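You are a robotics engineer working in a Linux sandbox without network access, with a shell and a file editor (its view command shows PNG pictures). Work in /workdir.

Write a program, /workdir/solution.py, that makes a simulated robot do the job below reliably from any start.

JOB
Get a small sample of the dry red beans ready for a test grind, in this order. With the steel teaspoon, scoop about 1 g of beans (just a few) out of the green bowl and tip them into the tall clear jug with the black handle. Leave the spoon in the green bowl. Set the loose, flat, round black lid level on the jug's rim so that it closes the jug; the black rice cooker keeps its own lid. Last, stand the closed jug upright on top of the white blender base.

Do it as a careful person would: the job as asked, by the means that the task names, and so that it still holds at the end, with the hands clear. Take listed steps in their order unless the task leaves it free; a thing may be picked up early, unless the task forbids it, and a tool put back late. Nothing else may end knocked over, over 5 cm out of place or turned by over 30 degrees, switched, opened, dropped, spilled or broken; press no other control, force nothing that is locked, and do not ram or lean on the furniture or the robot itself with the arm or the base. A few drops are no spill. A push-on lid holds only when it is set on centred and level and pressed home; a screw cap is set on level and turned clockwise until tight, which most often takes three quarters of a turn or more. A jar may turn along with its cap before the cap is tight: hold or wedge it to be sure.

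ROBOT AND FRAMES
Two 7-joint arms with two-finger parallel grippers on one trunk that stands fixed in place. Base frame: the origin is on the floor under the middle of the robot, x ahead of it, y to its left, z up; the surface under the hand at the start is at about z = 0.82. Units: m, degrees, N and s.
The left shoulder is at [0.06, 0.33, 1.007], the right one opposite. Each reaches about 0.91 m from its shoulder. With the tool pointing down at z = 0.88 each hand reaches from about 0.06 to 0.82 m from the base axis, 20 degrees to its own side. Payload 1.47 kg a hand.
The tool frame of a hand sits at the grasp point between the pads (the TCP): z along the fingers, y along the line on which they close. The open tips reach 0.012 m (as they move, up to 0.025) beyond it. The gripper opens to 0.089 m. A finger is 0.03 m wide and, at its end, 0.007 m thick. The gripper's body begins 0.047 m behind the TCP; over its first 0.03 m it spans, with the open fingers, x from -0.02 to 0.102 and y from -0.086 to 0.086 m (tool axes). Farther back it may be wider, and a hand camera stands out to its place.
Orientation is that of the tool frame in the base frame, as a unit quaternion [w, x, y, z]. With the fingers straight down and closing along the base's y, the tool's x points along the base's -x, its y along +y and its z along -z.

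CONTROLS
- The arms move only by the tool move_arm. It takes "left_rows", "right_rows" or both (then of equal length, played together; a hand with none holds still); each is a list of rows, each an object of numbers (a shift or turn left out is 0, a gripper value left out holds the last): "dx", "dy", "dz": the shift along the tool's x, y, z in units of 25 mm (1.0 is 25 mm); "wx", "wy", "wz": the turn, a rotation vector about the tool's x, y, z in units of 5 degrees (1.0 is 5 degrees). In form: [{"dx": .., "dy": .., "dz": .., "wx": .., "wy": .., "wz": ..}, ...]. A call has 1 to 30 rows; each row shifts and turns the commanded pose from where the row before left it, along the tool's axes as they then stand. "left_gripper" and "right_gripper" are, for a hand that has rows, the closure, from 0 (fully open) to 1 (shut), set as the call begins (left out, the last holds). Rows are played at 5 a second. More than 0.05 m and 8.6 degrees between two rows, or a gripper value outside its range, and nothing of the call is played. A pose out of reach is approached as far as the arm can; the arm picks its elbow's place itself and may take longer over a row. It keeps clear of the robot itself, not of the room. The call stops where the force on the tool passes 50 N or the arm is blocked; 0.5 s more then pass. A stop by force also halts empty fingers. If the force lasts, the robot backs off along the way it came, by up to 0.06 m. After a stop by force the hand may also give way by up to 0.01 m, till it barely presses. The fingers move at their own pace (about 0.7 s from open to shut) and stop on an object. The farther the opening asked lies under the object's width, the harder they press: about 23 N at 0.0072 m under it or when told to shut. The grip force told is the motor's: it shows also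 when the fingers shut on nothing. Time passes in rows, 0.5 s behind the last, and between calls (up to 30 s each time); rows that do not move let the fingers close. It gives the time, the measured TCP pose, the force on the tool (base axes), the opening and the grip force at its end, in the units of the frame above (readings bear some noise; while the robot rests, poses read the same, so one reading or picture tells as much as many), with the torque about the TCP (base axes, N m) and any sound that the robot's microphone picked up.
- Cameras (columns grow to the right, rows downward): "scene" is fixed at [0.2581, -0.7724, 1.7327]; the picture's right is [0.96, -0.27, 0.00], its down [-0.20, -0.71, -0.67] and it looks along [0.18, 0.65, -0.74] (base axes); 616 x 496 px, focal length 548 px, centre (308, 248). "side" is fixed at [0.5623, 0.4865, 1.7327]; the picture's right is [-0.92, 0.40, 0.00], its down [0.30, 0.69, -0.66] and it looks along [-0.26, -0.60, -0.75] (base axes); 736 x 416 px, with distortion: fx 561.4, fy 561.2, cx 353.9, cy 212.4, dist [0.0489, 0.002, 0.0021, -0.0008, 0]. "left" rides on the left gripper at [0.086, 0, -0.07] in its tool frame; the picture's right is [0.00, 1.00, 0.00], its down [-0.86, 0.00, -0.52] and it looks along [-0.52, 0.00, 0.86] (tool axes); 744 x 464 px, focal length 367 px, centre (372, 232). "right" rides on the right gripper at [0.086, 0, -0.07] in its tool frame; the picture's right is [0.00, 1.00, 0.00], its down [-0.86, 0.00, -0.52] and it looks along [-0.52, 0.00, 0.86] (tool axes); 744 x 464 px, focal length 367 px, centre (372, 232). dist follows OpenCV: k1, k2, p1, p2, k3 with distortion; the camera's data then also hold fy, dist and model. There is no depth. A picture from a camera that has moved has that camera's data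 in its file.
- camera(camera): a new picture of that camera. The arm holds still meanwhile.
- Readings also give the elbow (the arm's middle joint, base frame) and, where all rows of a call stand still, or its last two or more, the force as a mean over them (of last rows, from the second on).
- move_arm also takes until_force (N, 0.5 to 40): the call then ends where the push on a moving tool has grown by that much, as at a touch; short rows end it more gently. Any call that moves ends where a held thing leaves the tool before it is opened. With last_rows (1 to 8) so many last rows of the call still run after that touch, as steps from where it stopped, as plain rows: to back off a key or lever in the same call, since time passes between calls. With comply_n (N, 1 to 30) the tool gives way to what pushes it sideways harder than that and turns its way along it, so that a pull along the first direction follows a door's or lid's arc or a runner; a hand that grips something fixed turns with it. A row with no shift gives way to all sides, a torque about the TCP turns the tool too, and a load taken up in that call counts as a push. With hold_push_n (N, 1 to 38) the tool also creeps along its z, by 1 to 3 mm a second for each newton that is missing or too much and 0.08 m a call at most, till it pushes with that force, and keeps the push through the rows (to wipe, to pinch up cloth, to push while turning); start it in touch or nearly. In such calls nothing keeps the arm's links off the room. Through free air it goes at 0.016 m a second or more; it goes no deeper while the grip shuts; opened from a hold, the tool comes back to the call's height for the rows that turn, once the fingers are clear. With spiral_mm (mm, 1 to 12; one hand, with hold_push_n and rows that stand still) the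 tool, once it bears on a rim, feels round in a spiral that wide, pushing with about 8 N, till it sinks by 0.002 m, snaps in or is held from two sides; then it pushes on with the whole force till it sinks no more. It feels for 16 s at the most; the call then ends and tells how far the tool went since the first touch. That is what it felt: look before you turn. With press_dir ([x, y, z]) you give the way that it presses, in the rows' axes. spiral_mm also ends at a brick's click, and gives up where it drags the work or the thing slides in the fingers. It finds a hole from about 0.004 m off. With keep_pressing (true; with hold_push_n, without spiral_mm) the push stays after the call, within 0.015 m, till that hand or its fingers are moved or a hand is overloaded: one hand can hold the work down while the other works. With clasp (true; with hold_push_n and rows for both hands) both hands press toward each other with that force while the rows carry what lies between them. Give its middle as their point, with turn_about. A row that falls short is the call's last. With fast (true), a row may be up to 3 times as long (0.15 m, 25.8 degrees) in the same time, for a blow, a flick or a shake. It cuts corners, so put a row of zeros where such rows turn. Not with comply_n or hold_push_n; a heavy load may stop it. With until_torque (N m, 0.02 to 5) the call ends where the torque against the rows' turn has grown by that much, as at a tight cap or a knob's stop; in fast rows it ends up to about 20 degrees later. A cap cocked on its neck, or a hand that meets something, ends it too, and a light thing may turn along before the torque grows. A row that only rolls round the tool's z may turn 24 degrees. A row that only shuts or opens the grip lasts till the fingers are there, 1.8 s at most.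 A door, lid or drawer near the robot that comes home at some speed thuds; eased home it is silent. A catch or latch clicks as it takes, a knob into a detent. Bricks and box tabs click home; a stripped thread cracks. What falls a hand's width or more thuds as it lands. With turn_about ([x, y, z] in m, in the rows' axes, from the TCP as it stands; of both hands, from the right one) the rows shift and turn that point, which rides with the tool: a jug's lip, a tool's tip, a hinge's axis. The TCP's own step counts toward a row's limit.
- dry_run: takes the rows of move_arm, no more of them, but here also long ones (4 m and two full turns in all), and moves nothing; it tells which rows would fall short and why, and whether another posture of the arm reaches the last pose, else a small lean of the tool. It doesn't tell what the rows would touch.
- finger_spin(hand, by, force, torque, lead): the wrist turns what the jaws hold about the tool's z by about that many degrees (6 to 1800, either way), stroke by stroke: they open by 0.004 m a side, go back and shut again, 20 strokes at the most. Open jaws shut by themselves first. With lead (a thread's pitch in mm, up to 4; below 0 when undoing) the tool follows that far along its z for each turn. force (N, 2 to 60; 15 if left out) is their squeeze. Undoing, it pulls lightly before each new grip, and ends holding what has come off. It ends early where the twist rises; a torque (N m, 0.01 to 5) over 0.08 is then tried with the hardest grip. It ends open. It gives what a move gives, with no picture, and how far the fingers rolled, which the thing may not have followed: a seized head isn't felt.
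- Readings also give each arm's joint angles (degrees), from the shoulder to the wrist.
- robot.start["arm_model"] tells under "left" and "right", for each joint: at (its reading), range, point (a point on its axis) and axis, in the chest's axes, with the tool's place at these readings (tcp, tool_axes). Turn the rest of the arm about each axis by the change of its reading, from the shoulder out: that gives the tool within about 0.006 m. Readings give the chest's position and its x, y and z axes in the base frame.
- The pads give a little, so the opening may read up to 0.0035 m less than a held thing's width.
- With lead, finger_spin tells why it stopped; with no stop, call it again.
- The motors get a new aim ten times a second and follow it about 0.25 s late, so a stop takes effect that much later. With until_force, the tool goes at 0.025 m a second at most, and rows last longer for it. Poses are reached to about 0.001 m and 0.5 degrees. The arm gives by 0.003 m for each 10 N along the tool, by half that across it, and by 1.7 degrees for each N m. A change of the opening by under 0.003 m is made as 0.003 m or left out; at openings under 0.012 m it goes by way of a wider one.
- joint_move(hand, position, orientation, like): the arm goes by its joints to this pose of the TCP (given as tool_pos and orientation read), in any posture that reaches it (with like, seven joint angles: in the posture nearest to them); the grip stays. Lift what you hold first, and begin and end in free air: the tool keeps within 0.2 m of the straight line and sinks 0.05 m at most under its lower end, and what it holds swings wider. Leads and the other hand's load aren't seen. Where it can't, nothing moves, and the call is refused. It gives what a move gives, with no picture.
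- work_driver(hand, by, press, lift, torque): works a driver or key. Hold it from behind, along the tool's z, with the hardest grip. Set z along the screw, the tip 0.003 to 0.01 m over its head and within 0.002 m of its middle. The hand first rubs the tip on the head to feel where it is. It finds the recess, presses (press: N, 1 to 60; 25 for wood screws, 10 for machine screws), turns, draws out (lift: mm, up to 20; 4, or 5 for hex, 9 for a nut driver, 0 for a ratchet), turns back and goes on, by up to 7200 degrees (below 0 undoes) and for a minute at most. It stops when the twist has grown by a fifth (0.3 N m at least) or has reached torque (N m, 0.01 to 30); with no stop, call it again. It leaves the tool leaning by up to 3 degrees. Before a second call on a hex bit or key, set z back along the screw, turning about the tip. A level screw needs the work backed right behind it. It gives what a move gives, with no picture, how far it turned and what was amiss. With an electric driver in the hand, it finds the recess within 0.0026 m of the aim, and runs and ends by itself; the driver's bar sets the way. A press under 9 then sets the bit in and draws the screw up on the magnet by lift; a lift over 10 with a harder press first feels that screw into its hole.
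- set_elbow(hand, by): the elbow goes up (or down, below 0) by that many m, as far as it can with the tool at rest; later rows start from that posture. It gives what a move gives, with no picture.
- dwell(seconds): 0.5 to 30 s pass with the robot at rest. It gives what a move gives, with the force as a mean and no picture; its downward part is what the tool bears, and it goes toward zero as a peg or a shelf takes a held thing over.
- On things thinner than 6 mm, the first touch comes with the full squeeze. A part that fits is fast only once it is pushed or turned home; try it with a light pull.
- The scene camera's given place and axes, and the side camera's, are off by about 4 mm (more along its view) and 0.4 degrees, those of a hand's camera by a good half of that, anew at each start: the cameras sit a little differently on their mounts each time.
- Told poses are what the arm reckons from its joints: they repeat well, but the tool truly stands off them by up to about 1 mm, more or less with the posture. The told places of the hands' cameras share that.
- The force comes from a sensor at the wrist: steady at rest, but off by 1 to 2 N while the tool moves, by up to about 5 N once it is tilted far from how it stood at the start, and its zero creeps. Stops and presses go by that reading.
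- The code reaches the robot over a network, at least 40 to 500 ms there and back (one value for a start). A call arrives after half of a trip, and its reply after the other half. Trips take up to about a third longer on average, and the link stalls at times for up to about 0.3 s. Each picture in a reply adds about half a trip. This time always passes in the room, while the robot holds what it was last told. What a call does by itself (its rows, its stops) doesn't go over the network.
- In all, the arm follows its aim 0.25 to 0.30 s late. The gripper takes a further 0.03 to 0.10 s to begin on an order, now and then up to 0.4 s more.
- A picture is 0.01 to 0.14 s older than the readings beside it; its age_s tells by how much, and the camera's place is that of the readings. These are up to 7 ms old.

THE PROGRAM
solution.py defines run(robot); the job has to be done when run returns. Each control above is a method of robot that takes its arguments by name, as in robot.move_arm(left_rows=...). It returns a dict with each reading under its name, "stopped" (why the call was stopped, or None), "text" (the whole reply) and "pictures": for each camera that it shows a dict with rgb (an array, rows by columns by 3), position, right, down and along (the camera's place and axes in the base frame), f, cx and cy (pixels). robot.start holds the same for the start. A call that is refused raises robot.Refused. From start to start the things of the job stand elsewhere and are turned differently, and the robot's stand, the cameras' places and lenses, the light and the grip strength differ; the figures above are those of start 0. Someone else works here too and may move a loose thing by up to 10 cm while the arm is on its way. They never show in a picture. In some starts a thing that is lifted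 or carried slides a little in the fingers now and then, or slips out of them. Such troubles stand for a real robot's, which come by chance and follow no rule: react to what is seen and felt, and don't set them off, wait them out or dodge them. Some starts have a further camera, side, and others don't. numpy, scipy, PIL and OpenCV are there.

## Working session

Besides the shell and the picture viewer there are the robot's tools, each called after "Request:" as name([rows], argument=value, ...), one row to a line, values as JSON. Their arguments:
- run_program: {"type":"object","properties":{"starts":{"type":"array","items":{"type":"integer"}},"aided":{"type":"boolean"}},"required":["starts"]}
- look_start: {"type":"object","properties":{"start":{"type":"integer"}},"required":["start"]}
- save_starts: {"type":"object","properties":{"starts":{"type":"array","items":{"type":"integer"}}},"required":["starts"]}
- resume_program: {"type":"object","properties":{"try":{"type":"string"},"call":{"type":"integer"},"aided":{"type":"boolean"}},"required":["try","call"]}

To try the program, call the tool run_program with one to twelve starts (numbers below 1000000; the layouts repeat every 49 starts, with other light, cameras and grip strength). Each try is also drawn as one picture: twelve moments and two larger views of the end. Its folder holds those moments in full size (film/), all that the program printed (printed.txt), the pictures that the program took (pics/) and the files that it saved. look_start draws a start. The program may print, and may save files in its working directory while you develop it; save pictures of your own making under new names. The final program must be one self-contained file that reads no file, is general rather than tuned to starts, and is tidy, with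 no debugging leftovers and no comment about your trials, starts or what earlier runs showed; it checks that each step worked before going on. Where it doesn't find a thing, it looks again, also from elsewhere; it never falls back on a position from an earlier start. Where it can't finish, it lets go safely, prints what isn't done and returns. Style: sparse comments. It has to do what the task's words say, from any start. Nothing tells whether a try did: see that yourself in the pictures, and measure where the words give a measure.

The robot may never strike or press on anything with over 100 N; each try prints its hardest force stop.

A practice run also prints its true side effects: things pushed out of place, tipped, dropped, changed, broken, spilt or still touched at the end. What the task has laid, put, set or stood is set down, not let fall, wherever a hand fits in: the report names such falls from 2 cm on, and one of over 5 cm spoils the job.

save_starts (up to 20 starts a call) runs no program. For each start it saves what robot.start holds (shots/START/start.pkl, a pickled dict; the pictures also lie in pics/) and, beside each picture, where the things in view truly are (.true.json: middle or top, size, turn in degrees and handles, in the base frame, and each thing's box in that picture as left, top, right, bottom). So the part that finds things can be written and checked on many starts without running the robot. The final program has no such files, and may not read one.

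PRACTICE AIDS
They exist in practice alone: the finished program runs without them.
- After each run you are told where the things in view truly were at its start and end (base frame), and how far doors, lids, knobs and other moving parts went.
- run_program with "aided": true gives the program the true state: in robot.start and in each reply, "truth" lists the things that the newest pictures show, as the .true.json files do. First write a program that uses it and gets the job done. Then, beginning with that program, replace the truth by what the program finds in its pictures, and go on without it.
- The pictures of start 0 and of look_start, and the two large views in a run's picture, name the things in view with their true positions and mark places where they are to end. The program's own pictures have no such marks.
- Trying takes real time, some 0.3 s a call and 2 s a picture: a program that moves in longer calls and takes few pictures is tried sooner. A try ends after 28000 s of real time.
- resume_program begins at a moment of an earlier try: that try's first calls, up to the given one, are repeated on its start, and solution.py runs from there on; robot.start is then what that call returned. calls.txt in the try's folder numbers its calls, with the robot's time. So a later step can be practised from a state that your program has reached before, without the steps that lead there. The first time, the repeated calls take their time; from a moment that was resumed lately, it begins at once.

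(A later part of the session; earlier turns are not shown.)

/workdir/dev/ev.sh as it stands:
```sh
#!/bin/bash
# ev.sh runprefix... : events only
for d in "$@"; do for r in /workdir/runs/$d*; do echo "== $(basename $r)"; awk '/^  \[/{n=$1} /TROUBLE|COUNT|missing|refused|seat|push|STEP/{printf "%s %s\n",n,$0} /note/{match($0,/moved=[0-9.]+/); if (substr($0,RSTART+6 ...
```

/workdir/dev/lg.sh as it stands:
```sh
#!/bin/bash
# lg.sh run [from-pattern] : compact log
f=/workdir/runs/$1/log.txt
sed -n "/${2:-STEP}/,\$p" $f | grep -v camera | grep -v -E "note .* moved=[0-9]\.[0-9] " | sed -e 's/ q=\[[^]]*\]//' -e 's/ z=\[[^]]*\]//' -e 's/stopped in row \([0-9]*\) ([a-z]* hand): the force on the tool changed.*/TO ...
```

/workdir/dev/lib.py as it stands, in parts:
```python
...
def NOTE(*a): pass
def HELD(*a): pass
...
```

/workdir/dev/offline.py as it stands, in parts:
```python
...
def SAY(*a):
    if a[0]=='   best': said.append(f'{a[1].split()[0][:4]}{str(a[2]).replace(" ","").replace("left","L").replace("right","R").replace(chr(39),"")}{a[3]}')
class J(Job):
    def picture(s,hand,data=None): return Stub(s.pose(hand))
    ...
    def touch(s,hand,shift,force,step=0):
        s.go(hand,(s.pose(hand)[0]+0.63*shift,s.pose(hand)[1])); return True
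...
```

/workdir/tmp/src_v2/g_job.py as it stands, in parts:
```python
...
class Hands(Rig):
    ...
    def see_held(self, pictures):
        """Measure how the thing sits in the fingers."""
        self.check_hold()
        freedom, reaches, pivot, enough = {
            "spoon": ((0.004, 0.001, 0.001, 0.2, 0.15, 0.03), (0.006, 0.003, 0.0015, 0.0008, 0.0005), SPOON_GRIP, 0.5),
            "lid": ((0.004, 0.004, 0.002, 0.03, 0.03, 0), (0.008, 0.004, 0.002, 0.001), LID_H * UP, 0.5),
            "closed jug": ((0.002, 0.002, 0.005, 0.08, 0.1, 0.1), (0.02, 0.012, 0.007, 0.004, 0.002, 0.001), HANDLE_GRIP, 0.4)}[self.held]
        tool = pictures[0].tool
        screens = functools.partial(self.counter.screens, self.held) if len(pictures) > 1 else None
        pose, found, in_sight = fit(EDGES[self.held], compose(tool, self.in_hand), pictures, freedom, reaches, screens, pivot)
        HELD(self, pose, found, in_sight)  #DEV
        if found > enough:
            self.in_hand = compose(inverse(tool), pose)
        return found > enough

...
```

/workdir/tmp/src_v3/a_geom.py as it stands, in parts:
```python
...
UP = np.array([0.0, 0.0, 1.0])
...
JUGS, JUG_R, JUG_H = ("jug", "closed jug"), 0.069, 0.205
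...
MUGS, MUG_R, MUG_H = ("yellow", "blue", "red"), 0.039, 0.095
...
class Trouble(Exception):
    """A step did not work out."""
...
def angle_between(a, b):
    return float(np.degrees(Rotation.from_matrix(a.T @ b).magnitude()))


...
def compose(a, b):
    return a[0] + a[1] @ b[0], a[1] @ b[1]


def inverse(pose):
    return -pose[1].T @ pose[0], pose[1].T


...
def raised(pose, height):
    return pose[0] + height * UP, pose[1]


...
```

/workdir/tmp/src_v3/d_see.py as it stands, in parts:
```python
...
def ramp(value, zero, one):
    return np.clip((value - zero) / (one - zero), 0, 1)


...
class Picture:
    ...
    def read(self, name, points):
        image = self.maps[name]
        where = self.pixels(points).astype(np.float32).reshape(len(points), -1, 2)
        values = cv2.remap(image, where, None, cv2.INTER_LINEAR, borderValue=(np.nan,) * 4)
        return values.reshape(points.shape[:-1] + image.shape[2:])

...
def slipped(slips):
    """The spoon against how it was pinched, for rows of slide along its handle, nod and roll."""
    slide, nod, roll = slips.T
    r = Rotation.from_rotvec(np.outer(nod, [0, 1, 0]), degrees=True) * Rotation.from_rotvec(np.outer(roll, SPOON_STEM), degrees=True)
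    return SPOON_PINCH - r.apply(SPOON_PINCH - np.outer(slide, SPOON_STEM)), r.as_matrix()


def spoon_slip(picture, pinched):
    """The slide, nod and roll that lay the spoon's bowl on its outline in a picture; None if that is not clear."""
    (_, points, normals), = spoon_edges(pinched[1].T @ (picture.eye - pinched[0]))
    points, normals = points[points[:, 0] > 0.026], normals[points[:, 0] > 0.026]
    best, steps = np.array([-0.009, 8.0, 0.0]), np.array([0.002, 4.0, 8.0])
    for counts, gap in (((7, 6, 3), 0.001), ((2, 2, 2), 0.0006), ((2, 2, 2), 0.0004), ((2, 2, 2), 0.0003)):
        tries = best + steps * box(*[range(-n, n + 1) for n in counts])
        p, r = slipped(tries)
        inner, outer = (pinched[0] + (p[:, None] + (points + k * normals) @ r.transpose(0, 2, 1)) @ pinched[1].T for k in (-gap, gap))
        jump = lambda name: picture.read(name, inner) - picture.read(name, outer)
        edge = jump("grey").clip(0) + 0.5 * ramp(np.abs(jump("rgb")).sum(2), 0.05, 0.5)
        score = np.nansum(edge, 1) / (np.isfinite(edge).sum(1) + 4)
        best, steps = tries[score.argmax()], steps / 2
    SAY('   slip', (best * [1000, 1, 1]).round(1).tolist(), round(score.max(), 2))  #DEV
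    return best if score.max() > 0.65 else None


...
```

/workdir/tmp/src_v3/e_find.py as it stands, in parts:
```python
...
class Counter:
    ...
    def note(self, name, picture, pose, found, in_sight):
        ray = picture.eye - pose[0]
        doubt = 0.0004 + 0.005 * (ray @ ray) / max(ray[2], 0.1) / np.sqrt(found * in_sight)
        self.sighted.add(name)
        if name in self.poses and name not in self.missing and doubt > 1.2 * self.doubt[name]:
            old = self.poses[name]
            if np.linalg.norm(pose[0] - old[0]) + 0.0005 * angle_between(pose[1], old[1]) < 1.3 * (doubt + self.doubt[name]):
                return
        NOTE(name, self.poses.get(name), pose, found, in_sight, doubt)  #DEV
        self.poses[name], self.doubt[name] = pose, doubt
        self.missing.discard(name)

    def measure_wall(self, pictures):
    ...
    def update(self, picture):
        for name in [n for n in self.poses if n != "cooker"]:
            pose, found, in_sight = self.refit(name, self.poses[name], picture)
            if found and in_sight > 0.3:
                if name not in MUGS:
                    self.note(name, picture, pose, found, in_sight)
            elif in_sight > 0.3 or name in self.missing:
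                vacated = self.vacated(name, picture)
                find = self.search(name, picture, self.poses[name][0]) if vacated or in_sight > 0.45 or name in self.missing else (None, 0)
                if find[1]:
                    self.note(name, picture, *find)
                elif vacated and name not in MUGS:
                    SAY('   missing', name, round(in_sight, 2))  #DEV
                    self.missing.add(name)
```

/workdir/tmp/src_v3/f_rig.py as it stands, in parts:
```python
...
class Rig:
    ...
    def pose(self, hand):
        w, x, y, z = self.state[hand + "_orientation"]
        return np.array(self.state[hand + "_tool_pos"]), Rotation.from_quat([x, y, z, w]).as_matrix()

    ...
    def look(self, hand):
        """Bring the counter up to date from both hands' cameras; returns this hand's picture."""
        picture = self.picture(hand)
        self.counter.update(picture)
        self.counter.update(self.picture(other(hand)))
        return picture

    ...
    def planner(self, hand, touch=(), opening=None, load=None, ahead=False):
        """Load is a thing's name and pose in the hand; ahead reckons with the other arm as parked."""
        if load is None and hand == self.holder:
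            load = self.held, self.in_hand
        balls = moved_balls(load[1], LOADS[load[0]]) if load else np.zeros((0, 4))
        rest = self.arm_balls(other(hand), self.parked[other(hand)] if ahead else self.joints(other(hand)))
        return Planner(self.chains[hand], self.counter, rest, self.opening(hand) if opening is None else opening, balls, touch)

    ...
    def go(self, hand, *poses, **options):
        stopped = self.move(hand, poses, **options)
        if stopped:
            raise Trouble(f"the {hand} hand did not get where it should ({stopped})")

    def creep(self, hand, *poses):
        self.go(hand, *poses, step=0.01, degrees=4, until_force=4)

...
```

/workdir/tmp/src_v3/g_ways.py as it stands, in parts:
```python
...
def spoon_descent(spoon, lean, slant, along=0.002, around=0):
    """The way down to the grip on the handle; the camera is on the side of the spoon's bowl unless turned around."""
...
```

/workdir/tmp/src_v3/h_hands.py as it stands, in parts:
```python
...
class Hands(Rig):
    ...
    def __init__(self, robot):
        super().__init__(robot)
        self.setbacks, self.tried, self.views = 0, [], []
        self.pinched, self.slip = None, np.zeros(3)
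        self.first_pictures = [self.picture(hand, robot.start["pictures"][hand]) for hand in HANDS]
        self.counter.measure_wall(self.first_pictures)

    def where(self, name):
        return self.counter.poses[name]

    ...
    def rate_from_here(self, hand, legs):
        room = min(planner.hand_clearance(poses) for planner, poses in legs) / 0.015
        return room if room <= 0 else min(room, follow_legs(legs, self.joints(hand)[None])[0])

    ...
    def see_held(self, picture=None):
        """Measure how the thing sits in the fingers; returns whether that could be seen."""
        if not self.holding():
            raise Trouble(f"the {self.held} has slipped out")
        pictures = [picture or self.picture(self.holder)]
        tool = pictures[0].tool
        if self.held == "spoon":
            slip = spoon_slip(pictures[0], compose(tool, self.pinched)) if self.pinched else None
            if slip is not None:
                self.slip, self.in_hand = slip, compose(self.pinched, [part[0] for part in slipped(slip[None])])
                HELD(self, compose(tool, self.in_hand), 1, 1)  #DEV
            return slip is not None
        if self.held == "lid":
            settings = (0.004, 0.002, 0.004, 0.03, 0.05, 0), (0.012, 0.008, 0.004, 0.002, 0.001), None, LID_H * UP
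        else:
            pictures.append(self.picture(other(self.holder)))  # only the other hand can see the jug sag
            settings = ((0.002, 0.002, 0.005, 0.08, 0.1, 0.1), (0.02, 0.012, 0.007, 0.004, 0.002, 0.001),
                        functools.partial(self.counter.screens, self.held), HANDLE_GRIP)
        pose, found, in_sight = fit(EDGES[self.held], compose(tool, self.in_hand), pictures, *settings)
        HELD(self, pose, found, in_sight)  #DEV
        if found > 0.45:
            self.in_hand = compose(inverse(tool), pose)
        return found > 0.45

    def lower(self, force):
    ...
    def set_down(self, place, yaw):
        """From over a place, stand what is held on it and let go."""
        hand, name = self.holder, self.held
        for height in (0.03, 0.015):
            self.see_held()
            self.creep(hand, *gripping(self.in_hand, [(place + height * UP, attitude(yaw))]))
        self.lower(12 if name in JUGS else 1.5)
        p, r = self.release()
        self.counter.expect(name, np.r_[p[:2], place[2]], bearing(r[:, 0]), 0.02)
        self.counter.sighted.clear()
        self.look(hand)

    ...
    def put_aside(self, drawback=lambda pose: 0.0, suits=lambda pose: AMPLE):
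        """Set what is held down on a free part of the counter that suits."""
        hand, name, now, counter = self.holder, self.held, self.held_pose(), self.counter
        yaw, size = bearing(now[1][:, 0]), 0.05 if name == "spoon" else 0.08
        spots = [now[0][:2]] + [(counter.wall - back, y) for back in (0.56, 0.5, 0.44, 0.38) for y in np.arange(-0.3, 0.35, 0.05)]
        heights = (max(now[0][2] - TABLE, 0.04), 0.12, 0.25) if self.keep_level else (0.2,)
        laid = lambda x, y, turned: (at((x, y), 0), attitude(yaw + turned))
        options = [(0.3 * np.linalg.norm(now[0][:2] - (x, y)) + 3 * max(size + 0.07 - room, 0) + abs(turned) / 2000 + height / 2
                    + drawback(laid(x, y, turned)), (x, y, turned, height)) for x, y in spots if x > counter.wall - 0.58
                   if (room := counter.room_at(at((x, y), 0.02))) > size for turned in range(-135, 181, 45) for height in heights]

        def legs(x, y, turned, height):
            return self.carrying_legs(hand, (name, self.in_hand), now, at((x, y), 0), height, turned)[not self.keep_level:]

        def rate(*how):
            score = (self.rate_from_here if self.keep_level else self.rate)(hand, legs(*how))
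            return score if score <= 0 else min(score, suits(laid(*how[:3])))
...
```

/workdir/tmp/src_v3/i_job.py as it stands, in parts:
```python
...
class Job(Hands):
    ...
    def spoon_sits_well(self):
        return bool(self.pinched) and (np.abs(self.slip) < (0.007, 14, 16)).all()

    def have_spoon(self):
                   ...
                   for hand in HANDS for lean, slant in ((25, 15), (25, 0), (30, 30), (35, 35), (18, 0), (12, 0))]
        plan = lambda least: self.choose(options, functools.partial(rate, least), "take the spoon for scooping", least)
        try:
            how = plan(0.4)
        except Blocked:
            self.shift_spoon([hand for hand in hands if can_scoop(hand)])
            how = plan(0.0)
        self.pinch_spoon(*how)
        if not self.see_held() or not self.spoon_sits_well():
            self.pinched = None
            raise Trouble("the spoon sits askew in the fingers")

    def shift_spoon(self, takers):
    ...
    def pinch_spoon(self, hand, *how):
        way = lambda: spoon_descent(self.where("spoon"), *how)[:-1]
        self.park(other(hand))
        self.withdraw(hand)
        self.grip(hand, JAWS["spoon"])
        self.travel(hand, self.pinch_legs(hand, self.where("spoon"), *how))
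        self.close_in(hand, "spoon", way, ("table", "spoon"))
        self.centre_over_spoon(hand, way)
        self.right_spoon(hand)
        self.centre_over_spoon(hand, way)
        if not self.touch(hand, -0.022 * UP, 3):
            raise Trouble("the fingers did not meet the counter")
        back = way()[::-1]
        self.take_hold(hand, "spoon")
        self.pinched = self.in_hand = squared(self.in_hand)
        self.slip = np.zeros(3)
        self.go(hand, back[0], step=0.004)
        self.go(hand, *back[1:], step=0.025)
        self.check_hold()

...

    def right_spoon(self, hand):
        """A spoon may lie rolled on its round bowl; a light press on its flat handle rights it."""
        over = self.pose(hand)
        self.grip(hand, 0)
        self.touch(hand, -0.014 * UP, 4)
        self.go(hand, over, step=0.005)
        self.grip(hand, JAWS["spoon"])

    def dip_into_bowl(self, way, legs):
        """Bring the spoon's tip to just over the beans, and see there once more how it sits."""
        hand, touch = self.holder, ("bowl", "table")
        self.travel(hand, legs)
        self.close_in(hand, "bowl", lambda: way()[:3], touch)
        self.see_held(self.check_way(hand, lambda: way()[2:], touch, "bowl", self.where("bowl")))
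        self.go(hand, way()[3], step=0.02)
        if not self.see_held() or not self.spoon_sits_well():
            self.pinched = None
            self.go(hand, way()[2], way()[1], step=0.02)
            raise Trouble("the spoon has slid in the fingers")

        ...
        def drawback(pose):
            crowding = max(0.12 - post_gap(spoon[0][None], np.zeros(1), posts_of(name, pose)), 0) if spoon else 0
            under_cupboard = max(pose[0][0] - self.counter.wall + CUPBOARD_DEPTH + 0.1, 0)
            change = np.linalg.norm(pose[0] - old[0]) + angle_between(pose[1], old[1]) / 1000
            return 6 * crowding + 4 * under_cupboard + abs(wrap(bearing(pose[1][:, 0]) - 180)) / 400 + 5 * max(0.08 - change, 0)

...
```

```bash
cd /workdir && python3 - <<'E'
import re
def sub(f,a,b):
    s=open(f).read(); assert s.count(a)==1,(f,a,s.count(a)); open(f,'w').write(s.replace(a,b))
sub('src/d_see.py','''        inner, outer = (pinched[0] + (p[:, None] + (points + k * normals) @ r.transpose(0, 2, 1)) @ pinched[1].T for k in (-gap, gap))
        jump = lambda name: picture.read(name, inner) - picture.read(name, outer)
        edge = jump("grey").clip(0) + 0.5 * ramp(np.abs(jump("rgb")).sum(2), 0.05, 0.5)
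''','''        rings = [pinched[0] + (p[:, None] + (points + k * normals) @ r.transpose(0, 2, 1)) @ pinched[1].T for k in (-gap, gap, gap + 0.001)]
        across, beyond = np.abs(np.diff(np.log([picture.read("rgb", ring) + 0.1 for ring in rings]), axis=0)).sum(3)
        edge = across / (across + 2 * beyond + 0.1)  # the steel mirrors any colour, but outside it the picture is calm
''')
sub('src/d_see.py','score.max() > 0.65 else None','score.max() > 0.46 else None')
sub('src/e_find.py','''        ray = picture.eye - pose[0]
        doubt = 0.0004 + 0.005 * (ray @ ray) / max(ray[2], 0.1) / np.sqrt(found * in_sight)
        self.sighted.add(name)
        if name in self.poses and name not in self.missing and doubt > 1.2 * self.doubt[name]:
            old = self.poses[name]
            if np.linalg.norm(pose[0] - old[0]) + 0.0005 * angle_between(pose[1], old[1]) < 1.3 * (doubt + self.doubt[name]):
                return
        NOTE(name, self.poses.get(name), pose, found, in_sight, doubt)  #DEV
        self.poses[name], self.doubt[name] = pose, doubt
        self.missing.discard(name)
''','''        """Keep the better of two sightings that agree. A poor one in a new place only calls for a closer look."""
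        ray = picture.eye - pose[0]
        doubt = 0.0004 + 0.005 * (ray @ ray) / max(ray[2], 0.1) / np.sqrt(found * in_sight)
        old, old_doubt = self.poses.get(name, pose), self.doubt.get(name, 1.0)
        agree = np.linalg.norm(pose[0] - old[0]) + 0.0005 * angle_between(pose[1], old[1]) < 1.5 * (doubt + old_doubt)
        if not agree and (doubt > 0.008 or found < 0.6):
            SAY('   poor', name, pose[0].round(3), round(found, 2), round(doubt, 4))  #DEV
            return doubt < 0.014 and self.miss(name)
        if not agree or doubt < 1.2 * old_doubt:
            NOTE(name, self.poses.get(name), pose, found, in_sight, doubt)  #DEV
            self.poses[name], self.doubt[name] = pose, doubt
        self.sighted.add(name)
        self.missing.discard(name)

    def miss(self, name):
        if name not in MUGS:
            SAY('   missing', name)  #DEV
            self.missing.add(name)
''')
sub('src/e_find.py','''                elif vacated and name not in MUGS:
                    SAY('   missing', name, round(in_sight, 2))  #DEV
                    self.missing.add(name)
''','''                elif vacated:
                    self.miss(name)
''')
sub('src/h_hands.py','self.pinched, self.slip = None, np.zeros(3)','self.pinched, self.slip, self.unseen = None, np.zeros(3), 0')
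sub('src/h_hands.py','''            if slip is not None:
                self.slip, self.in_hand = slip, compose(self.pinched, [part[0] for part in slipped(slip[None])])
                HELD(self, compose(tool, self.in_hand), 1, 1)  #DEV
            return slip is not None
''','''            self.unseen = self.unseen + 1 if slip is None else 0
            if slip is not None:
                self.slip, self.in_hand = slip, compose(self.pinched, [part[0] for part in slipped(slip[None])])
                HELD(self, compose(tool, self.in_hand), 1, 1)  #DEV
            return
''')
sub('src/h_hands.py','''        """Measure how the thing sits in the fingers; returns whether that could be seen."""''','''        """Measure how the thing sits in the fingers."""''')
sub('src/h_hands.py','''            self.in_hand = compose(inverse(tool), pose)
        return found > 0.45
''','''            self.in_hand = compose(inverse(tool), pose)
''')
sub('src/h_hands.py','if self.keep_level else (0.2,)','if self.keep_level else (JUG_H + 0.03,)')
sub('src/h_hands.py','''        options = [(0.3 * np.linalg.norm(now[0][:2] - (x, y)) + 3 * max(size + 0.07 - room, 0) + abs(turned) / 2000 + height / 2
                    + drawback(laid(x, y, turned)), (x, y, turned, height)) for x, y in spots if x > counter.wall - 0.58''','''        options = [(0.3 * np.linalg.norm(now[0][:2] - (x, y)) + 3 * max(size + 0.07 - room, 0) + 2 * max(counter.wall - 0.48 - x, 0) + abs(turned) / 2000
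                    + height / 2 + drawback(laid(x, y, turned)), (x, y, turned, height)) for x, y in spots if x > counter.wall - 0.58''')
sub('src/i_job.py','return bool(self.pinched) and (np.abs(self.slip) < (0.007, 14, 16)).all()','return bool(self.pinched) and self.unseen < 5 and (np.abs(self.slip) < (0.007, 14, 22)).all()')
sub('src/i_job.py','''        if not self.see_held() or not self.spoon_sits_well():
            self.pinched = None
            raise Trouble("the spoon sits askew in the fingers")
''','''        self.see_held()
        if not self.spoon_sits_well():
            raise Trouble("the spoon sits askew in the fingers")
''')
sub('src/i_job.py','''        if not self.see_held() or not self.spoon_sits_well():
            self.pinched = None
            self.go(''','''        self.see_held()
        if not self.spoon_sits_well():
            self.go(''')
sub('src/i_job.py','self.slip = np.zeros(3)','self.slip, self.unseen = np.zeros(3), 0')
sub('src/i_job.py','self.right_spoon(hand)','self.level_spoon(hand, *how)')
s=open('src/i_job.py').read()
a=s.index('    def right_spoon'); b=s.index('    def dip_into_bowl')
s=s[:a]+'''    def level_spoon(self, hand, lean, _slant, _along=0, around=0):
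        """A spoon may lie rolled on its round bowl. Where there is room, a light press on both its edges levels it."""
        here = self.pose(hand)
        for lean in (lean, 0, -35 if around else 35):
            rim = spoon_descent(self.where("spoon"), lean, 0, 0.045 + 0.014 * np.sign(lean) * np.cos(np.radians(around)), around)[-1]
            way = [here, raised(here, 0.008), raised(rim, 0.022), raised(rim, 0.008)]
            if self.rate_from_here(hand, [(self.planner(hand, ("table", "spoon")), way)]) > 0.3:
                self.creep(hand, *way[1:3])
                self.touch(hand, -0.017 * UP, 2.5)
                self.go(hand, way[2], step=0.004)
                return self.go(hand, way[1], way[0], step=0.015)
        SAY('   no room to level')  #DEV

'''+s[b:]
open('src/i_job.py','w').write(s)
E
sed -i 's/TROUBLE|COUNT|missing|refused|seat|push|STEP/TROUBLE|COUNT|missing|poor|no room|refused|seat|push|STEP/' dev/ev.sh; ./build.sh && OMP_NUM_THREADS=1 python3 dev/offline.py 0 1 4 6
```

```text
1901 solution.py
0 ok cpu9 reac(L,-15,-15,0.0,0)0.7
1 ok cpu7 reac(L,15,0,0.0,180)0.65
4 ok cpu8 reac(L,-15,-15,0.0,0)0.7
6 ok cpu6
```

Request:
run_program(starts=[3,4,7,8,9,0,6,1], aided=true)

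```text
start 3: the program ran to its end; ended at 560 s after 332 calls; force stops 0; side effects: none; picture: runs/020_start3/film.png
truly, at the start (base frame, m): teaspoon middle [0.246, 0.162, 0.827], turned -178.0 degrees; plastic bowl middle [0.39, 0.034, 0.85], turned 180.0 degrees; blender jug middle [0.445, 0.174, 0.923], turned 180.0 degrees; blender lid middle [0.26, -0.174, 0.839], turned -9.0 degrees; blender middle [0.583, -0.003, 0.895], turned 90.0 degrees; blender drive middle [0.583, -0.003, 0.966], turned to -0.0 degrees (shut 0.0, open 180.0); blender speed dial middle [0.676, -0.003, 0.905], turned to 0.0 degrees (shut 0.0, open 120.0)
truly, at the end (base frame, m): teaspoon middle [0.374, 0.063, 0.864], turned -60.0 degrees; plastic bowl middle [0.388, 0.036, 0.85], turned -180.0 degrees; blender jug middle [0.558, 0.003, 1.073], turned -170.0 degrees; blender lid middle [0.584, 0.009, 1.182], turned -4.0 degrees; blender middle [0.583, -0.003, 0.895], turned 90.0 degrees; plastic mug middle [0.348, 0.39, 0.868], turned 20.0 degrees; plastic mug middle [0.448, 0.52, 0.868], turned 20.0 degrees; plastic mug middle [0.348, 0.65, 0.868], turned 20.0 degrees; rice cooker heat dial middle [0.533, 0.394, 0.872], turned to 210.0 degrees (shut 210.0, open 0.0)
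truly, parts that move: blender drive turns from 0 (shut) to 180 (open) degrees: -0 at the start, -0 to -0 on the way, 0 at the end; blender speed dial turns from 0 (shut) to 120 (open) degrees: 0 at the start, 0 to 0 on the way, 0 at the end; rice cooker heat dial turns from 210 (shut) to 0 (open) degrees: 210 at the start, 210 to 210 on the way, 210 at the end
Done, with 4 beans in the jug.

start 4: the program ran to its end; ended at 532 s after 382 calls; force stops 0; side effects: none; picture: runs/020_start4/film.png
truly, at the start (base frame, m): teaspoon middle [0.225, 0.178, 0.827], turned -102.0 degrees; plastic bowl middle [0.32, -0.115, 0.85], turned -52.0 degrees; blender jug middle [0.412, 0.13, 0.923], turned 180.0 degrees; blender lid middle [0.386, -0.389, 0.839], turned -85.0 degrees; blender middle [0.718, -0.161, 0.895], turned 99.0 degrees
truly, at the end (base frame, m): teaspoon middle [0.293, -0.1, 0.864], turned -30.0 degrees; plastic bowl middle [0.32, -0.116, 0.85], turned -52.0 degrees; blender jug middle [0.69, -0.167, 1.073], turned 164.0 degrees; blender lid middle [0.717, -0.173, 1.182], turned -93.0 degrees; blender middle [0.718, -0.161, 0.895], turned 99.0 degrees; plastic mug middle [0.315, 0.606, 0.868], turned 20.0 degrees; plastic mug middle [0.415, 0.476, 0.868], turned 20.0 degrees; plastic mug middle [0.315, 0.346, 0.868], turned 20.0 degrees; rice cooker lid middle [0.63, 0.35, 1.035], turned -90.0 degrees; rice cooker heat dial middle [0.5, 0.35, 0.872], turned to 210.0 degrees (shut 210.0, open 0.0)
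truly, parts that move: rice cooker heat dial turns from 210 (shut) to 0 (open) degrees: 210 at the start, 210 to 210 on the way, 210 at the end; blender drive turns from 0 (shut) to 180 (open) degrees: -0 at the start, -0 to -0 on the way, -0 at the end; blender speed dial turns from 0 (shut) to 120 (open) degrees: 0 at the start, 0 to 0 on the way, 0 at the end
Done, with 4 beans in the jug.

start 7: the program ran to its end; ended at 602 s after 429 calls; force stops 0; side effects: blender jug tipped; blender jug was dropped, not set down; picture: runs/020_start7/film.png
truly, at the start (base frame, m): teaspoon middle [0.381, 0.25, 0.827], turned 179.0 degrees; plastic bowl middle [0.272, -0.188, 0.85], turned -126.0 degrees; blender jug middle [0.445, 0.12, 0.923], turned 180.0 degrees; blender lid middle [0.506, -0.221, 0.839], turned 39.0 degrees; blender middle [0.684, 0.038, 0.895], turned -132.0 degrees; rice cooker lid middle [0.663, 0.34, 1.035], turned -90.0 degrees; plastic mug middle [0.348, 0.336, 0.868], turned 20.0 degrees; blender speed dial middle [0.615, 0.099, 0.905], turned to 0.0 degrees (shut 0.0, open 120.0); blender drive middle [0.684, 0.038, 0.966], turned to -0.0 degrees (shut 0.0, open 180.0)
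truly, at the end (base frame, m): teaspoon middle [0.215, -0.177, 0.865], turned -46.0 degrees; plastic bowl middle [0.235, -0.201, 0.85], turned -143.0 degrees; blender jug middle [0.412, -0.126, 0.884], turned -146.0 degrees; blender lid middle [0.368, -0.217, 0.839], turned 28.0 degrees; blender middle [0.684, 0.038, 0.895], turned -132.0 degrees; plastic mug middle [0.348, 0.596, 0.868], turned 20.0 degrees; plastic mug middle [0.348, 0.336, 0.868], turned 20.0 degrees; plastic mug middle [0.448, 0.466, 0.868], turned 20.0 degrees; duster middle [0.55, -0.701, 1.459], its own corners [[0.534, -0.578, 1.355], [0.533, -0.812, 1.371], [0.571, -0.815, 1.355], [0.569, -0.583, 1.372]], 13% lying open
truly, parts that move: blender speed dial turns from 0 (shut) to 120 (open) degrees: 0 at the start, 0 to 0 on the way, 0 at the end; blender drive turns from 0 (shut) to 180 (open) degrees: -0 at the start, -0 to -0 on the way, 0 at the end; rice cooker heat dial turns from 210 (shut) to 0 (open) degrees: 210 at the start, 210 to 210 on the way, 210 at the end; right food cupboard door turns from 0 (shut) to 108 (open) degrees: 0 at the start, 0 to 0 on the way, 0 at the end; kettle lid turns from 0 (shut) to 82 (open) degrees: -0 at the start, -0 to -0 on the way, -0 at the end; tap spout turns from 0 (shut) to 60 (open) degrees: 0 at the start, 0 to 0 on the way, 0 at the end
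While stopping: cannot find the closed jug
Stopped: the closed jug has slipped out. Not done: standing the jug on the base, moving the hands clear.

start 8: the program ran to its end; ended at 957 s after 575 calls; force stops 0; side effects: none; picture: runs/020_start8/film.png
truly, at the start (base frame, m): teaspoon middle [0.243, 0.148, 0.827], turned 84.0 degrees; plastic bowl middle [0.39, -0.145, 0.85], turned 180.0 degrees; blender jug middle [0.445, -0.005, 0.923], turned 180.0 degrees; blender lid middle [0.412, -0.332, 0.839], turned 122.0 degrees; blender middle [0.69, -0.095, 0.895], turned -92.0 degrees; plastic mug middle [0.348, 0.211, 0.868], turned 20.0 degrees; blender speed dial middle [0.597, -0.092, 0.905], turned to 0.0 degrees (shut 0.0, open 120.0)
truly, at the end (base frame, m): teaspoon middle [0.361, -0.144, 0.864], turned 0.0 degrees; plastic bowl middle [0.392, -0.145, 0.85], turned -180.0 degrees; blender jug middle [0.669, -0.089, 1.073], turned -177.0 degrees; blender lid middle [0.696, -0.09, 1.182], turned 127.0 degrees; blender middle [0.69, -0.095, 0.895], turned -92.0 degrees; plastic mug middle [0.348, 0.471, 0.868], turned 20.0 degrees; plastic mug middle [0.448, 0.341, 0.868], turned 20.0 degrees; duster middle [0.55, -0.701, 1.459], its own corners [[0.534, -0.578, 1.355], [0.533, -0.812, 1.371], [0.571, -0.815, 1.355], [0.569, -0.583, 1.372]], 13% lying open
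truly, parts that move: blender speed dial turns from 0 (shut) to 120 (open) degrees: 0 at the start, 0 to 0 on the way, 0 at the end; rice cooker heat dial turns from 210 (shut) to 0 (open) degrees: 210 at the start, 210 to 210 on the way, 210 at the end; blender drive turns from 0 (shut) to 180 (open) degrees: -0 at the start, -0 to -0 on the way, -0 at the end; left food cupboard door turns from 0 (shut) to 108 (open) degrees: 0 at the start, 0 to 0 on the way, 0 at the end
Done, with 4 beans in the jug.

start 9: the program ran to its end; ended at 392 s after 258 calls; force stops 0; side effects: none; picture: runs/020_start9/film.png
truly, at the start (base frame, m): teaspoon middle [0.238, 0.212, 0.827], turned 72.0 degrees; plastic bowl middle [0.433, -0.06, 0.85], turned 180.0 degrees; blender jug middle [0.488, 0.08, 0.923], turned 180.0 degrees; blender lid middle [0.447, -0.262, 0.839], turned -132.0 degrees; blender middle [0.736, -0.135, 0.895], turned 62.0 degrees; plastic mug middle [0.391, 0.296, 0.868], turned 20.0 degrees; rice cooker lid middle [0.706, 0.3, 1.035], turned -90.0 degrees; rice cooker heat dial middle [0.576, 0.3, 0.872], turned to 210.0 degrees (shut 210.0, open 0.0)
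truly, at the end (base frame, m): teaspoon middle [0.403, -0.059, 0.864], turned 0.0 degrees; plastic bowl middle [0.434, -0.059, 0.85], turned 180.0 degrees; blender jug middle [0.71, -0.131, 1.073], turned -179.0 degrees; blender lid middle [0.736, -0.133, 1.182], turned -133.0 degrees; blender middle [0.736, -0.135, 0.895], turned 62.0 degrees; plastic mug middle [0.391, 0.556, 0.868], turned 20.0 degrees; plastic mug middle [0.491, 0.426, 0.868], turned 20.0 degrees; plastic mug middle [0.391, 0.296, 0.868], turned 20.0 degrees
truly, parts that move: rice cooker heat dial turns from 210 (shut) to 0 (open) degrees: 210 at the start, 210 to 210 on the way, 210 at the end; blender drive turns from 0 (shut) to 180 (open) degrees: -0 at the start, -0 to -0 on the way, 0 at the end; blender speed dial turns from 0 (shut) to 120 (open) degrees: 0 at the start, 0 to 0 on the way, 0 at the end; kettle lid turns from 0 (shut) to 82 (open) degrees: -0 at the start, -0 to -0 on the way, -0 at the end; kettle switch turns from 0 (shut) to 14 (open) degrees: 0 at the start, 0 to 0 on the way, 0 at the end
Done, with 4 beans in the jug.

start 0: the program ran to its end; ended at 557 s after 335 calls; force stops 0; side effects: none; picture: runs/020_start0/film.png
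truly, at the start (base frame, m): teaspoon middle [0.279, 0.057, 0.827], turned 121.0 degrees; plastic bowl middle [0.39, -0.114, 0.85], turned 180.0 degrees; blender jug middle [0.445, 0.026, 0.923], turned 180.0 degrees; blender lid middle [0.416, -0.317, 0.839], turned -121.0 degrees; blender middle [0.685, -0.29, 0.895], turned -23.0 degrees; rice cooker lid middle [0.663, 0.246, 1.035], turned -90.0 degrees; plastic mug middle [0.348, 0.242, 0.868], turned 20.0 degrees; rice cooker heat dial middle [0.533, 0.246, 0.872], turned to 210.0 degrees (shut 210.0, open 0.0)
truly, at the end (base frame, m): teaspoon middle [0.365, -0.099, 0.864], turned -30.0 degrees; plastic bowl middle [0.392, -0.114, 0.85], turned -180.0 degrees; blender jug middle [0.66, -0.284, 1.073], turned -178.0 degrees; blender lid middle [0.688, -0.282, 1.182], turned -119.0 degrees; blender middle [0.685, -0.29, 0.895], turned -23.0 degrees; plastic mug middle [0.348, 0.502, 0.868], turned 20.0 degrees; plastic mug middle [0.448, 0.372, 0.868], turned 20.0 degrees; plastic mug middle [0.348, 0.242, 0.868], turned 20.0 degrees
truly, parts that move: rice cooker heat dial turns from 210 (shut) to 0 (open) degrees: 210 at the start, 210 to 210 on the way, 210 at the end; blender drive turns from 0 (shut) to 180 (open) degrees: -0 at the start, -0 to -0 on the way, 0 at the end; blender speed dial turns from 0 (shut) to 120 (open) degrees: 0 at the start, 0 to 0 on the way, 0 at the end; left food cupboard door turns from 0 (shut) to 108 (open) degrees: 0 at the start, 0 to 0 on the way, 0 at the end
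Done, with 4 beans in the jug.

start 6: the program ran to its end; ended at 250 s after 175 calls; force stops 0; side effects: none; picture: runs/020_start6/film.png
truly, at the start (base frame, m): teaspoon middle [0.3, 0.005, 0.827], turned 0.0 degrees; plastic bowl middle [0.474, -0.17, 0.85], turned 74.0 degrees; blender jug middle [0.445, 0.005, 0.923], turned 180.0 degrees; blender lid middle [0.403, -0.386, 0.839], turned 158.0 degrees; blender middle [0.728, -0.039, 0.895], turned -83.0 degrees; rice cooker lid middle [0.663, 0.225, 1.035], turned -90.0 degrees; plastic mug middle [0.348, 0.221, 0.868], turned 20.0 degrees; rice cooker heat dial middle [0.533, 0.225, 0.872], turned to 210.0 degrees (shut 210.0, open 0.0); blender speed dial middle [0.636, -0.051, 0.905], turned to 0.0 degrees (shut 0.0, open 120.0); plastic mug middle [0.448, 0.351, 0.868], turned 20.0 degrees; blender drive middle [0.728, -0.039, 0.966], turned to -0.0 degrees (shut 0.0, open 180.0); rice cooker middle [0.663, 0.225, 0.915], turned -90.0 degrees
truly, at the end (base frame, m): teaspoon middle [0.443, -0.169, 0.864], turned 0.0 degrees; plastic bowl middle [0.474, -0.17, 0.85], turned 74.0 degrees; blender jug middle [0.71, -0.034, 1.073], turned 180.0 degrees; blender lid middle [0.735, -0.036, 1.182], turned 158.0 degrees; blender middle [0.728, -0.039, 0.895], turned -83.0 degrees; plastic mug middle [0.348, 0.481, 0.868], turned 20.0 degrees; plastic mug middle [0.448, 0.351, 0.868], turned 20.0 degrees; plastic mug middle [0.348, 0.221, 0.868], turned 20.0 degrees
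truly, parts that move: rice cooker heat dial turns from 210 (shut) to 0 (open) degrees: 210 at the start, 210 to 210 on the way, 210 at the end; blender speed dial turns from 0 (shut) to 120 (open) degrees: 0 at the start, 0 to 0 on the way, 0 at the end; blender drive turns from 0 (shut) to 180 (open) degrees: -0 at the start, -0 to -0 on the way, 0 at the end; left food cupboard door turns from 0 (shut) to 108 (open) degrees: 0 at the start, 0 to 0 on the way, 0 at the end
Done, with 4 beans in the jug.

start 1: the program ran to its end; ended at 294 s after 169 calls; force stops 0; side effects: none; picture: runs/020_start1/film.png
truly, at the start (base frame, m): teaspoon middle [0.411, 0.156, 0.827], turned -88.0 degrees; plastic bowl middle [0.434, -0.029, 0.85], turned 154.0 degrees; blender jug middle [0.561, 0.18, 0.923], turned 180.0 degrees; blender lid middle [0.351, -0.253, 0.839], turned -66.0 degrees; blender middle [0.703, -0.034, 0.895], turned -87.0 degrees; plastic mug middle [0.464, 0.396, 0.868], turned 20.0 degrees
truly, at the end (base frame, m): teaspoon middle [0.404, -0.029, 0.864], turned -1.0 degrees; plastic bowl middle [0.434, -0.029, 0.85], turned 154.0 degrees; blender jug middle [0.68, -0.034, 1.073], turned -176.0 degrees; blender lid middle [0.705, -0.034, 1.182], turned -62.0 degrees; blender middle [0.703, -0.034, 0.895], turned -87.0 degrees; plastic mug middle [0.464, 0.396, 0.868], turned 20.0 degrees; plastic mug middle [0.464, 0.656, 0.868], turned 20.0 degrees
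truly, parts that move: rice cooker heat dial turns from 210 (shut) to 0 (open) degrees: 210 at the start, 210 to 210 on the way, 210 at the end; blender speed dial turns from 0 (shut) to 120 (open) degrees: 0 at the start, 0 to 0 on the way, 0 at the end; blender drive turns from 0 (shut) to 180 (open) degrees: -0 at the start, -0 to -0 on the way, 0 at the end
Done, with 4 beans in the jug.
```

```bash
cd /workdir && W=1100 dev/ev.sh 020; dev/lg.sh 020_start7 'STEP standing' 210 | head -60
```

```text
== 020_start0
 S:finding0;[4] S:tipping0;[16] TROUBLE the spoon is not between the fingers;[16] S:tipping1;[18] note spoon [0.2725,-0.0372] 119 moved=93.8 err=[-1.5,-1.2],1.3;[61] C[2,2] j0;[69] C[1,1] j0;[79] C[0,0] j1;[98] C[2,1,1] j1;[106] C[2,2] j1;[116] C[0,0] j3;[134] C[0,0] j3;[199] C[1,1] j3;[207] C[1,1] j3;[217] C[0,0] j4;[220] S:leaving0;[238] S:closing0;[271] seat [ 0.3 -0.4 0.6] 0.0;[275] S:standing0;[285] poor red [0.333 0.533 0.82 ] 0.72 0.0239;[329] push 0.2;[332] S:moving0;

== 020_start1
 S:finding0;[4] S:tipping0;[16] no room to level;[28] note lid [0.3471,-0.26] 0 moved=14.3 err=[-3.9,-7.0];[29] note lid [0.3501,-0.2479] 0 moved=12.5 err=[-0.9,5.1];[31] note lid [0.3457,-0.2615] 0 moved=14.3 err=[-5.3,-8.5];[32] note lid [0.3504,-0.2475] 0 moved=14.8 err=[-0.6,5.5];[40] C[4,4] j0;[48] C[4,4] j0;[58] C[0,0] j4;[61] S:leaving0;[79] note lid [0.3514,-0.2459] 0 moved=12.4 err=[0.4,7.1];[79] S:closing0;[111] seat [ 0.6 -0.2 0.7] 0.0;[115] S:standing0;[164] push -0.5;[167] S:moving0;

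== 020_start3
 S:finding0;[4] S:tipping0;[44] C[3,3] j0;[52] C[3,3] j0;[62] C[0,0] j3;[68] note lid [0.252,-0.1798] 0 moved=12.4 err=[-8.0,-5.8];[75] TROUBLE the spoon has slid in the fingers;[75] S:tipping1;[140] C[1,1] j3;[148] C[1,1] j3;[158] C[0,0] j4;[161] S:leaving0;[174] TROUBLE the spoon has slid in the fingers;[174] S:leaving1;[240] S:closing0;[272] seat [ 0.5 0.2 -0.6] 0.0;[276] S:standing0;[327] push -0.1;[330] S:moving0;

== 020_start4
 S:finding0;[4] S:tipping0;[89] C[3,3] j0;[97] C[3,3] j0;[107] C[0,0] j3;[124] C[2,2] j3;[148] C[1,1] j3;[156] C[1,1] j3;[166] C[0,0] j4;[169] S:leaving0;[233] S:closing0;[268] seat [-0.1 -0.9 0.7] 0.0;[272] S:standing0;[324] push -0.0;[326] note closed jug [0.7194,-0.1934] 170 moved=32.3 err=[-1.3,-4.5],-1.4;[327] TROUBLE the jug stands off the middle of the base;[327] S:standing1;[377] push -0.2;[380] S:moving0;

== 020_start6
 S:finding0;[4] S:tipping0;[16] no room to level;[40] C[4,4] j0;[48] C[4,4] j0;[58] C[0,0] j4;[61] S:leaving0;[79] S:closing0;[114] seat [-0.4 -0.3 0.9] 0.0;[118] S:standing0;[126] missing closed jug;[169] push 0.0;[172] S:moving0;

== 020_start7
 S:finding0;[4] S:tipping0;[18] no room to level;[24] TROUBLE the left hand  (the held thing left the tool; the commanded pose is now the measured one);[24] S:tipping1;[27] note spoon [0.3847,0.1952] 27 moved=54.2 err=[0.7,1.2],0.7;[27] TROUBLE no clear way to reach the spoon;[27] S:tipping2;[69] push -0.5;[117] C[4,4] j0;[125] C[4,4] j0;[135] C[0,0] j4;[138] S:leaving0;[202] S:closing0;[217] TROUBLE the right hand  (the held thing left the tool; the commanded pose is now the measured one);[217] S:closing1;[255] seat [-0.7 0.1 1.8] 0.0;[259] S:standing0;[283] poor red [0.323 0.599 0.82 ] 0.71 0.0251;[287] TROUBLE the left hand  (the force on the tool changed by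 as much as was asked; the commanded pose now li;[287] S:standing1;[297] TROUBLE the left hand  (the force on the tool changed by as much as was asked; the commanded pose now li;[297] S:standing2;[307] TROUBLE the left hand  (the force on the tool changed by as much as was asked; the commanded pose now li;[307] S:standing3;[315] TROUBLE the left hand  (the force on the tool changed by as much as was asked; the commanded pose no

== 020_start8
 S:finding0;[4] S:tipping0;[16] no room to level;[35] TROUBLE the spoon has slid in the fingers;[35] S:tipping1;[71] no room to level;[95] C[5,5] j0;[119] C[3,3] j0;[127] C[3,3] j0;[137] C[0,0] j3;[170] no room to level;[194] C[3,3] j3;[218] C[2,2] j3;[237] TROUBLE the spoon has slid in the fingers;[237] S:tipping1;[272] no room to level;[296] C[3,3] j3;[315] TROUBLE the spoon has slid in the fingers;[315] S:tipping1;[350] no room to level;[374] C[4,4] j3;[398] C[2,2] j3;[422] C[1,1] j3;[430] C[1,1] j3;[440] C[0,0] j4;[443] S:leaving0;[461] S:closing0;[476] TROUBLE the right hand  (the held thing left the tool; the commanded pose is now the measured one);[476] S:closing1;[514] seat [-0.3 0.2 0. ] 0.0;[518] S:standing0;[526] missing closed jug;[569] push -0.0;[572] S:moving0;

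== 020_start9
 S:finding0;[4] S:tipping0;[44] C[2,2] j0;[52] C[2,2] j0;[62] C[0,0] j2;[69] note lid [0.4519,-0.2568] 0 moved=13.1 err=[4.9,5.2];[71] note lid [0.4449,-0.2701] 0 moved=15.0 err=[-2.1,-8.1];[72] note lid [0.4519,-0.2569] 0 moved=14.9 err=[4.9,5.1];[80] C[2,2] j2;[88] C[2,2] j2;[98] C[0,0] j4;[101] S:leaving0;[163] S:closing0;[199] seat [ 0.9 -1. 0.3] 0.0;[203] S:standing0;[252] push -0.1;[255] S:moving0;

STEP standing the jug on the base 0
best put the jug on the base ('left',1,20,43,0.19,0) 0.62
[260] 393.4 joint r n=0  p=[0.2585,-0.4629,1.2525] w=0.0745/0.0 F=[-0.8,-1.2,0.7] T=[0.08,-0.09,-0.03] like_err=1  
[261] 394.5 l n=1 {'left_gripper': 0.6404494382022472} p=[0.2586,0.463,1.2517] w=0.0319/0.0 F=[-0.18,-0.63,1.58] T=[0.18,0.03,0.03]  
[262] 398.9 joint l n=0  p=[0.2792,0.0712,1.1096] w=0.0319/0.1 F=[0.0,-1.3,2.3] T=[0.38,0.1,0.04] like_err=4  
[265] 403.7 l n=9 {uf: 4} p=[0.2779,0.0706,1.0243] w=0.0319/0.0 F=[-0.3,-0.9,2.4] T=[0.34,0.06,0.06]  
[268] 406.8 l n=5 {uf: 4} p=[0.2883,0.0411,0.9932] w=0.0319/0.1 F=[0.0,-0.9,2.0] T=[0.3,0.08,0.03]  
[271] 410.4 l n=6 {uf: 4} p=[0.301,0.0005,0.9558] w=0.0319/0.0 F=[0.2,-0.8,2.7] T=[0.35,0.12,0.02]  
[272] 411.7 dwell l n=0 {'seconds': 0.6} p=[0.3008,0.0007,0.9557] w=0.0319/0.0 F=[-0.04,-0.82,2.45] T=[0.33,0.09,0.03]  
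[273] 413.0 l n=1 {'left_gripper': 1.0} p=[0.301,0.0009,0.9557] w=0.0179/27.7 F=[0.46,-0.54,2.54] T=[0.38,0.0,0.06]  
[275] 416.1 l n=11  p=[0.3011,0.0031,0.9955] w=0.0179/27.6 F=[-0.4,-0.6,-6.4] T=[0.29,0.85,0.05]  
held closed jug f=0.68 s=0.65 shift=[5.7,-10.1,-4.9] turn=[-2.2,-1.7,2.8] at=[0.4041,0.0077,0.8538] ypr=[-178.2,-2.0,-2.0] true=[0.384,0.0,0.96] -179.0 tilt=1
[278] 418.0 r n=3  p=[0.2904,-0.4793,1.2748] w=0.0745/0.1 F=[-1.0,-0.6,1.1] T=[-0.05,-0.04,-0.02]  
best carry the jug to the base (0.19,0) 0.7
[281] 421.5 l n=11  p=[0.2959,0.0081,1.1487] w=0.0179/27.7 F=[-0.2,-0.9,-4.7] T=[0.55,0.27,0.04] ['heard: thud'] 
poor red [0.323 0.599 0.82 ] 0.71 0.0251
[284] 427.0 l n=20  p=[0.5774,0.0481,1.1506] w=0.0179/27.8 F=[-3.2,-0.9,0.9] T=[0.49,0.4,0.04]  
held closed jug f=0.13 s=0.66 shift=[-18.7,-0.3,18.7] turn=[-3.1,9.5,-3.0] at=[0.7039,0.0466,1.0305] ypr=[178.3,9.1,-3.1] true=[0.589,0.012,1.052] 108.0 tilt=50
[287] 428.7 l n=2 {uf: 4} p=[0.5777,0.0477,1.1502] w=0.0179/28.3 F=[0.1,-1.1,-4.9] T=[0.55,0.18,-0.01]  TOUCH 2
TROUBLE the left hand did not get where it should (TOUCH 2
STEP standing the jug on the base 1
[288] 430.0 dwell l n=0 {'seconds': 0.6} p=[0.578,0.048,1.1504] w=0.0179/27.8 F=[-0.29,-0.89,-4.79] T=[0.55,0.11,0.05]  
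best carry the jug to the base (0.19,0) 0.7
[291] 431.5 l n=1  p=[0.5778,0.0474,1.1484] w=0.0179/28.1 F=[-0.5,-1.3,-4.8] T=[0.58,0.1,0.1]  
[294] 432.9 l n=1  p=[0.5789,0.0479,1.1477] w=0.0179/27.8 F=[-0.5,-1.3,-4.9] T=[0.56,0.1,0.09]  
held closed jug f=0.12 s=0.64 shift=[-17.2,-2.2,16.9] turn=[-1.0,8.9,-0.2] at=[0.7039,0.0499,1.0257] ypr=[-178.6,8.6,-1.3] true=[0.586,0.013,1.048] 103.0 tilt=52
[297] 434.8 l n=1 {uf: 4} p=[0.5777,0.0478,1.1437] w=0.0179/27.8 F=[0.0,-1.1,-5.4] T=[0.54,0.11,0.04]  TOUCH 1
TROUBLE the left hand did not get where it should (TOUCH 1
STEP standing the jug on the base 2
[298] 436.0 dwell l n=0 {'seconds': 0.6} p=[0.5781,0.0477,1.1441] w=0.0179/28.2 F=[-0.61,-1.24,-4.7] T=[0.47,0.18,0.03]  
best carry the jug to the base (0.19,0) 0.55
[301] 437.7 l n=1  p=[0.5785,0.0475,1.1479] w=0.0179/27.8 F=[0.0,-1.0,-4.6] T=[0.53,0.13,0.02]  
[304] 439.4 l n=1  p=[0.5777,0.047,1.1487] w=0.0179/27.8 F=[0.1,-0.9,-5.0] T=[0.55,0.12,0.04]  
held closed jug f=0.10 s=0.65 shift=[-19.8,-3.8,19.1] turn=[-1.5,9.9,0.1] at=[0.7058,0.0503,1.0296] ypr=[-178.3,9.9,-1.6] true=[0.585,0.012,1.048] 103.0 tilt=51
[307] 441.3 l n=2 {uf: 4} p=[0.5778,0.0481,1.1418] w=0.0179/27.9 F=[-0.7,-1.1,-4.4] T=[0.54,0.24,0.0]  TOUCH 2
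TROUBLE the left hand did not get where it should (TOUCH 2
STEP standing the jug on the base 3
[308] 442.5 dwell l n=0 {'seconds': 0.6} p=[0.5774,0.0478,1.1413] w=0.0179/28.0 F=[-1.15,-1.31,-3.96] T=[0.47,0.26,0.01]  
best put the closed jug down (np.float64(0.4675000000000007),np.float64(-0.10000000000000003),0,np.float64(0.18285910182279086)) 0.51
[309] 443.8 r n=2  p=[0.2746,-0.4704,1.251] w=0.0745/0.1 F=[-0.6,-0.8,0.8] T=[0.03,-0.04,0.0]  
[310] 448.3 l n=19  p=[0.3595,-0.0981,1.1391] w=0.0179/27.8 F=[-0.3,-0.6,-5.0] T=[0.51,0.09,0.04]  
held closed jug f=0.09 s=0.62 shift=[-1.9,-2.6,1.8] turn=[-0.6,0.7,-0.4] at=[0.4705,-0.0964,1.0033] ypr=[-178.8,0.9,-0.9] true=[0.366,-0.133,1.039] 102.0 tilt=52
[315] 454.3 l n=16 {uf: 4} p=[0.3591,-0.0991,1.046] w=0.0179/28.1 F=[-0.7,-0.9,-4.9] T=[0.54,0.05,0.09]  TOUCH 11
TROUBLE the left hand did not get where it should (TOUCH 11
STEP standing the jug on the base 4
[316] 455.6 dwell l n=0 {'seconds': 0.6} p=[0.3592,-0.0991,1.047] w=0.0179/28.1 F=[-0.42,-0.99,-4.86] T=[0.54,0.08,0.05]  
[317] 458.0 l n=4 {uf: 8} p=[0.3592,-0.0988,1.0897] w=0.0179/27.4 F=[-0.3,-0.9,-5.3] T=[0.49,0.07,0.06]  
[318] 459.1 r n=2  p=[0.2904,-0.4788,1.2749] w=0.0745/0.1 F=[-1.8,-0.2,1.4] T=[-0.09,-0.11,-0.1]  
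note bowl [0.2564,-0.1949] 0 f=1.00 s=0.78 doubt=2.8 moved=17.7 err=[0.4,1.1]
best carry the jug to the base (0.19,35) 0.64
[321] 461.3 l n=4  p=[0.3599,-0.0985,1.1484] w=0.0179/28.0 F=[-0.1,-0.9,-5.2] T=[0.5,0.09,0.05]  
[324] 466.1 l n=17  p=[0.5966,-0.0141,1.1482] w=0.0179/27.8 F=[0.0,-0.3,-5.2] T=[0.35,0.31,0.03]  
held closed jug f=0.05 s=0.64 shift=[-14.4,-4.2,13.1] turn=[-2.6,6.9,-0.9] at=[0.6946,0.0588,1.0224] ypr=[-144.4,6.5,-2.8] true=[0.62,-0.041,1.048] 136.0 tilt=52
[327] 467.9 l n=2 {uf: 4} p=[0.5957,-0.0151,1.1462] w=0.0179/28.0 F=[-1.0,-1.3,-4.1] T=[0.23,0.44,0.03]  TOUCH 2
TROUBLE the left hand did not get where it should (TOUCH 2
STEP standing the jug on the base 5
[328] 469.1 dwell l n=0 {'seconds': 0.6} p=[0.5959,-0.0149,1.1465] w=0.0179/27.5 F=[-1.15,-1.23,-4.12] T=[0.22,0.43,0.03]  
best carry the jug to the base (0.19,-35) 0.64
[331] 470.7 l n=1  p=[0.5963,-0.0147,1.1475] w=0.0179/28.1 F=[-0.2,-0.3,-5.1] T=[0.31,0.33,0.03]  
[334] 474.7 l n=12  p=[0.5778,0.0481,1.1486] w=0.0179/27.1 F=[-0.3,-0.8,-5.0] T=[0.53,0.07,0.06]  
```

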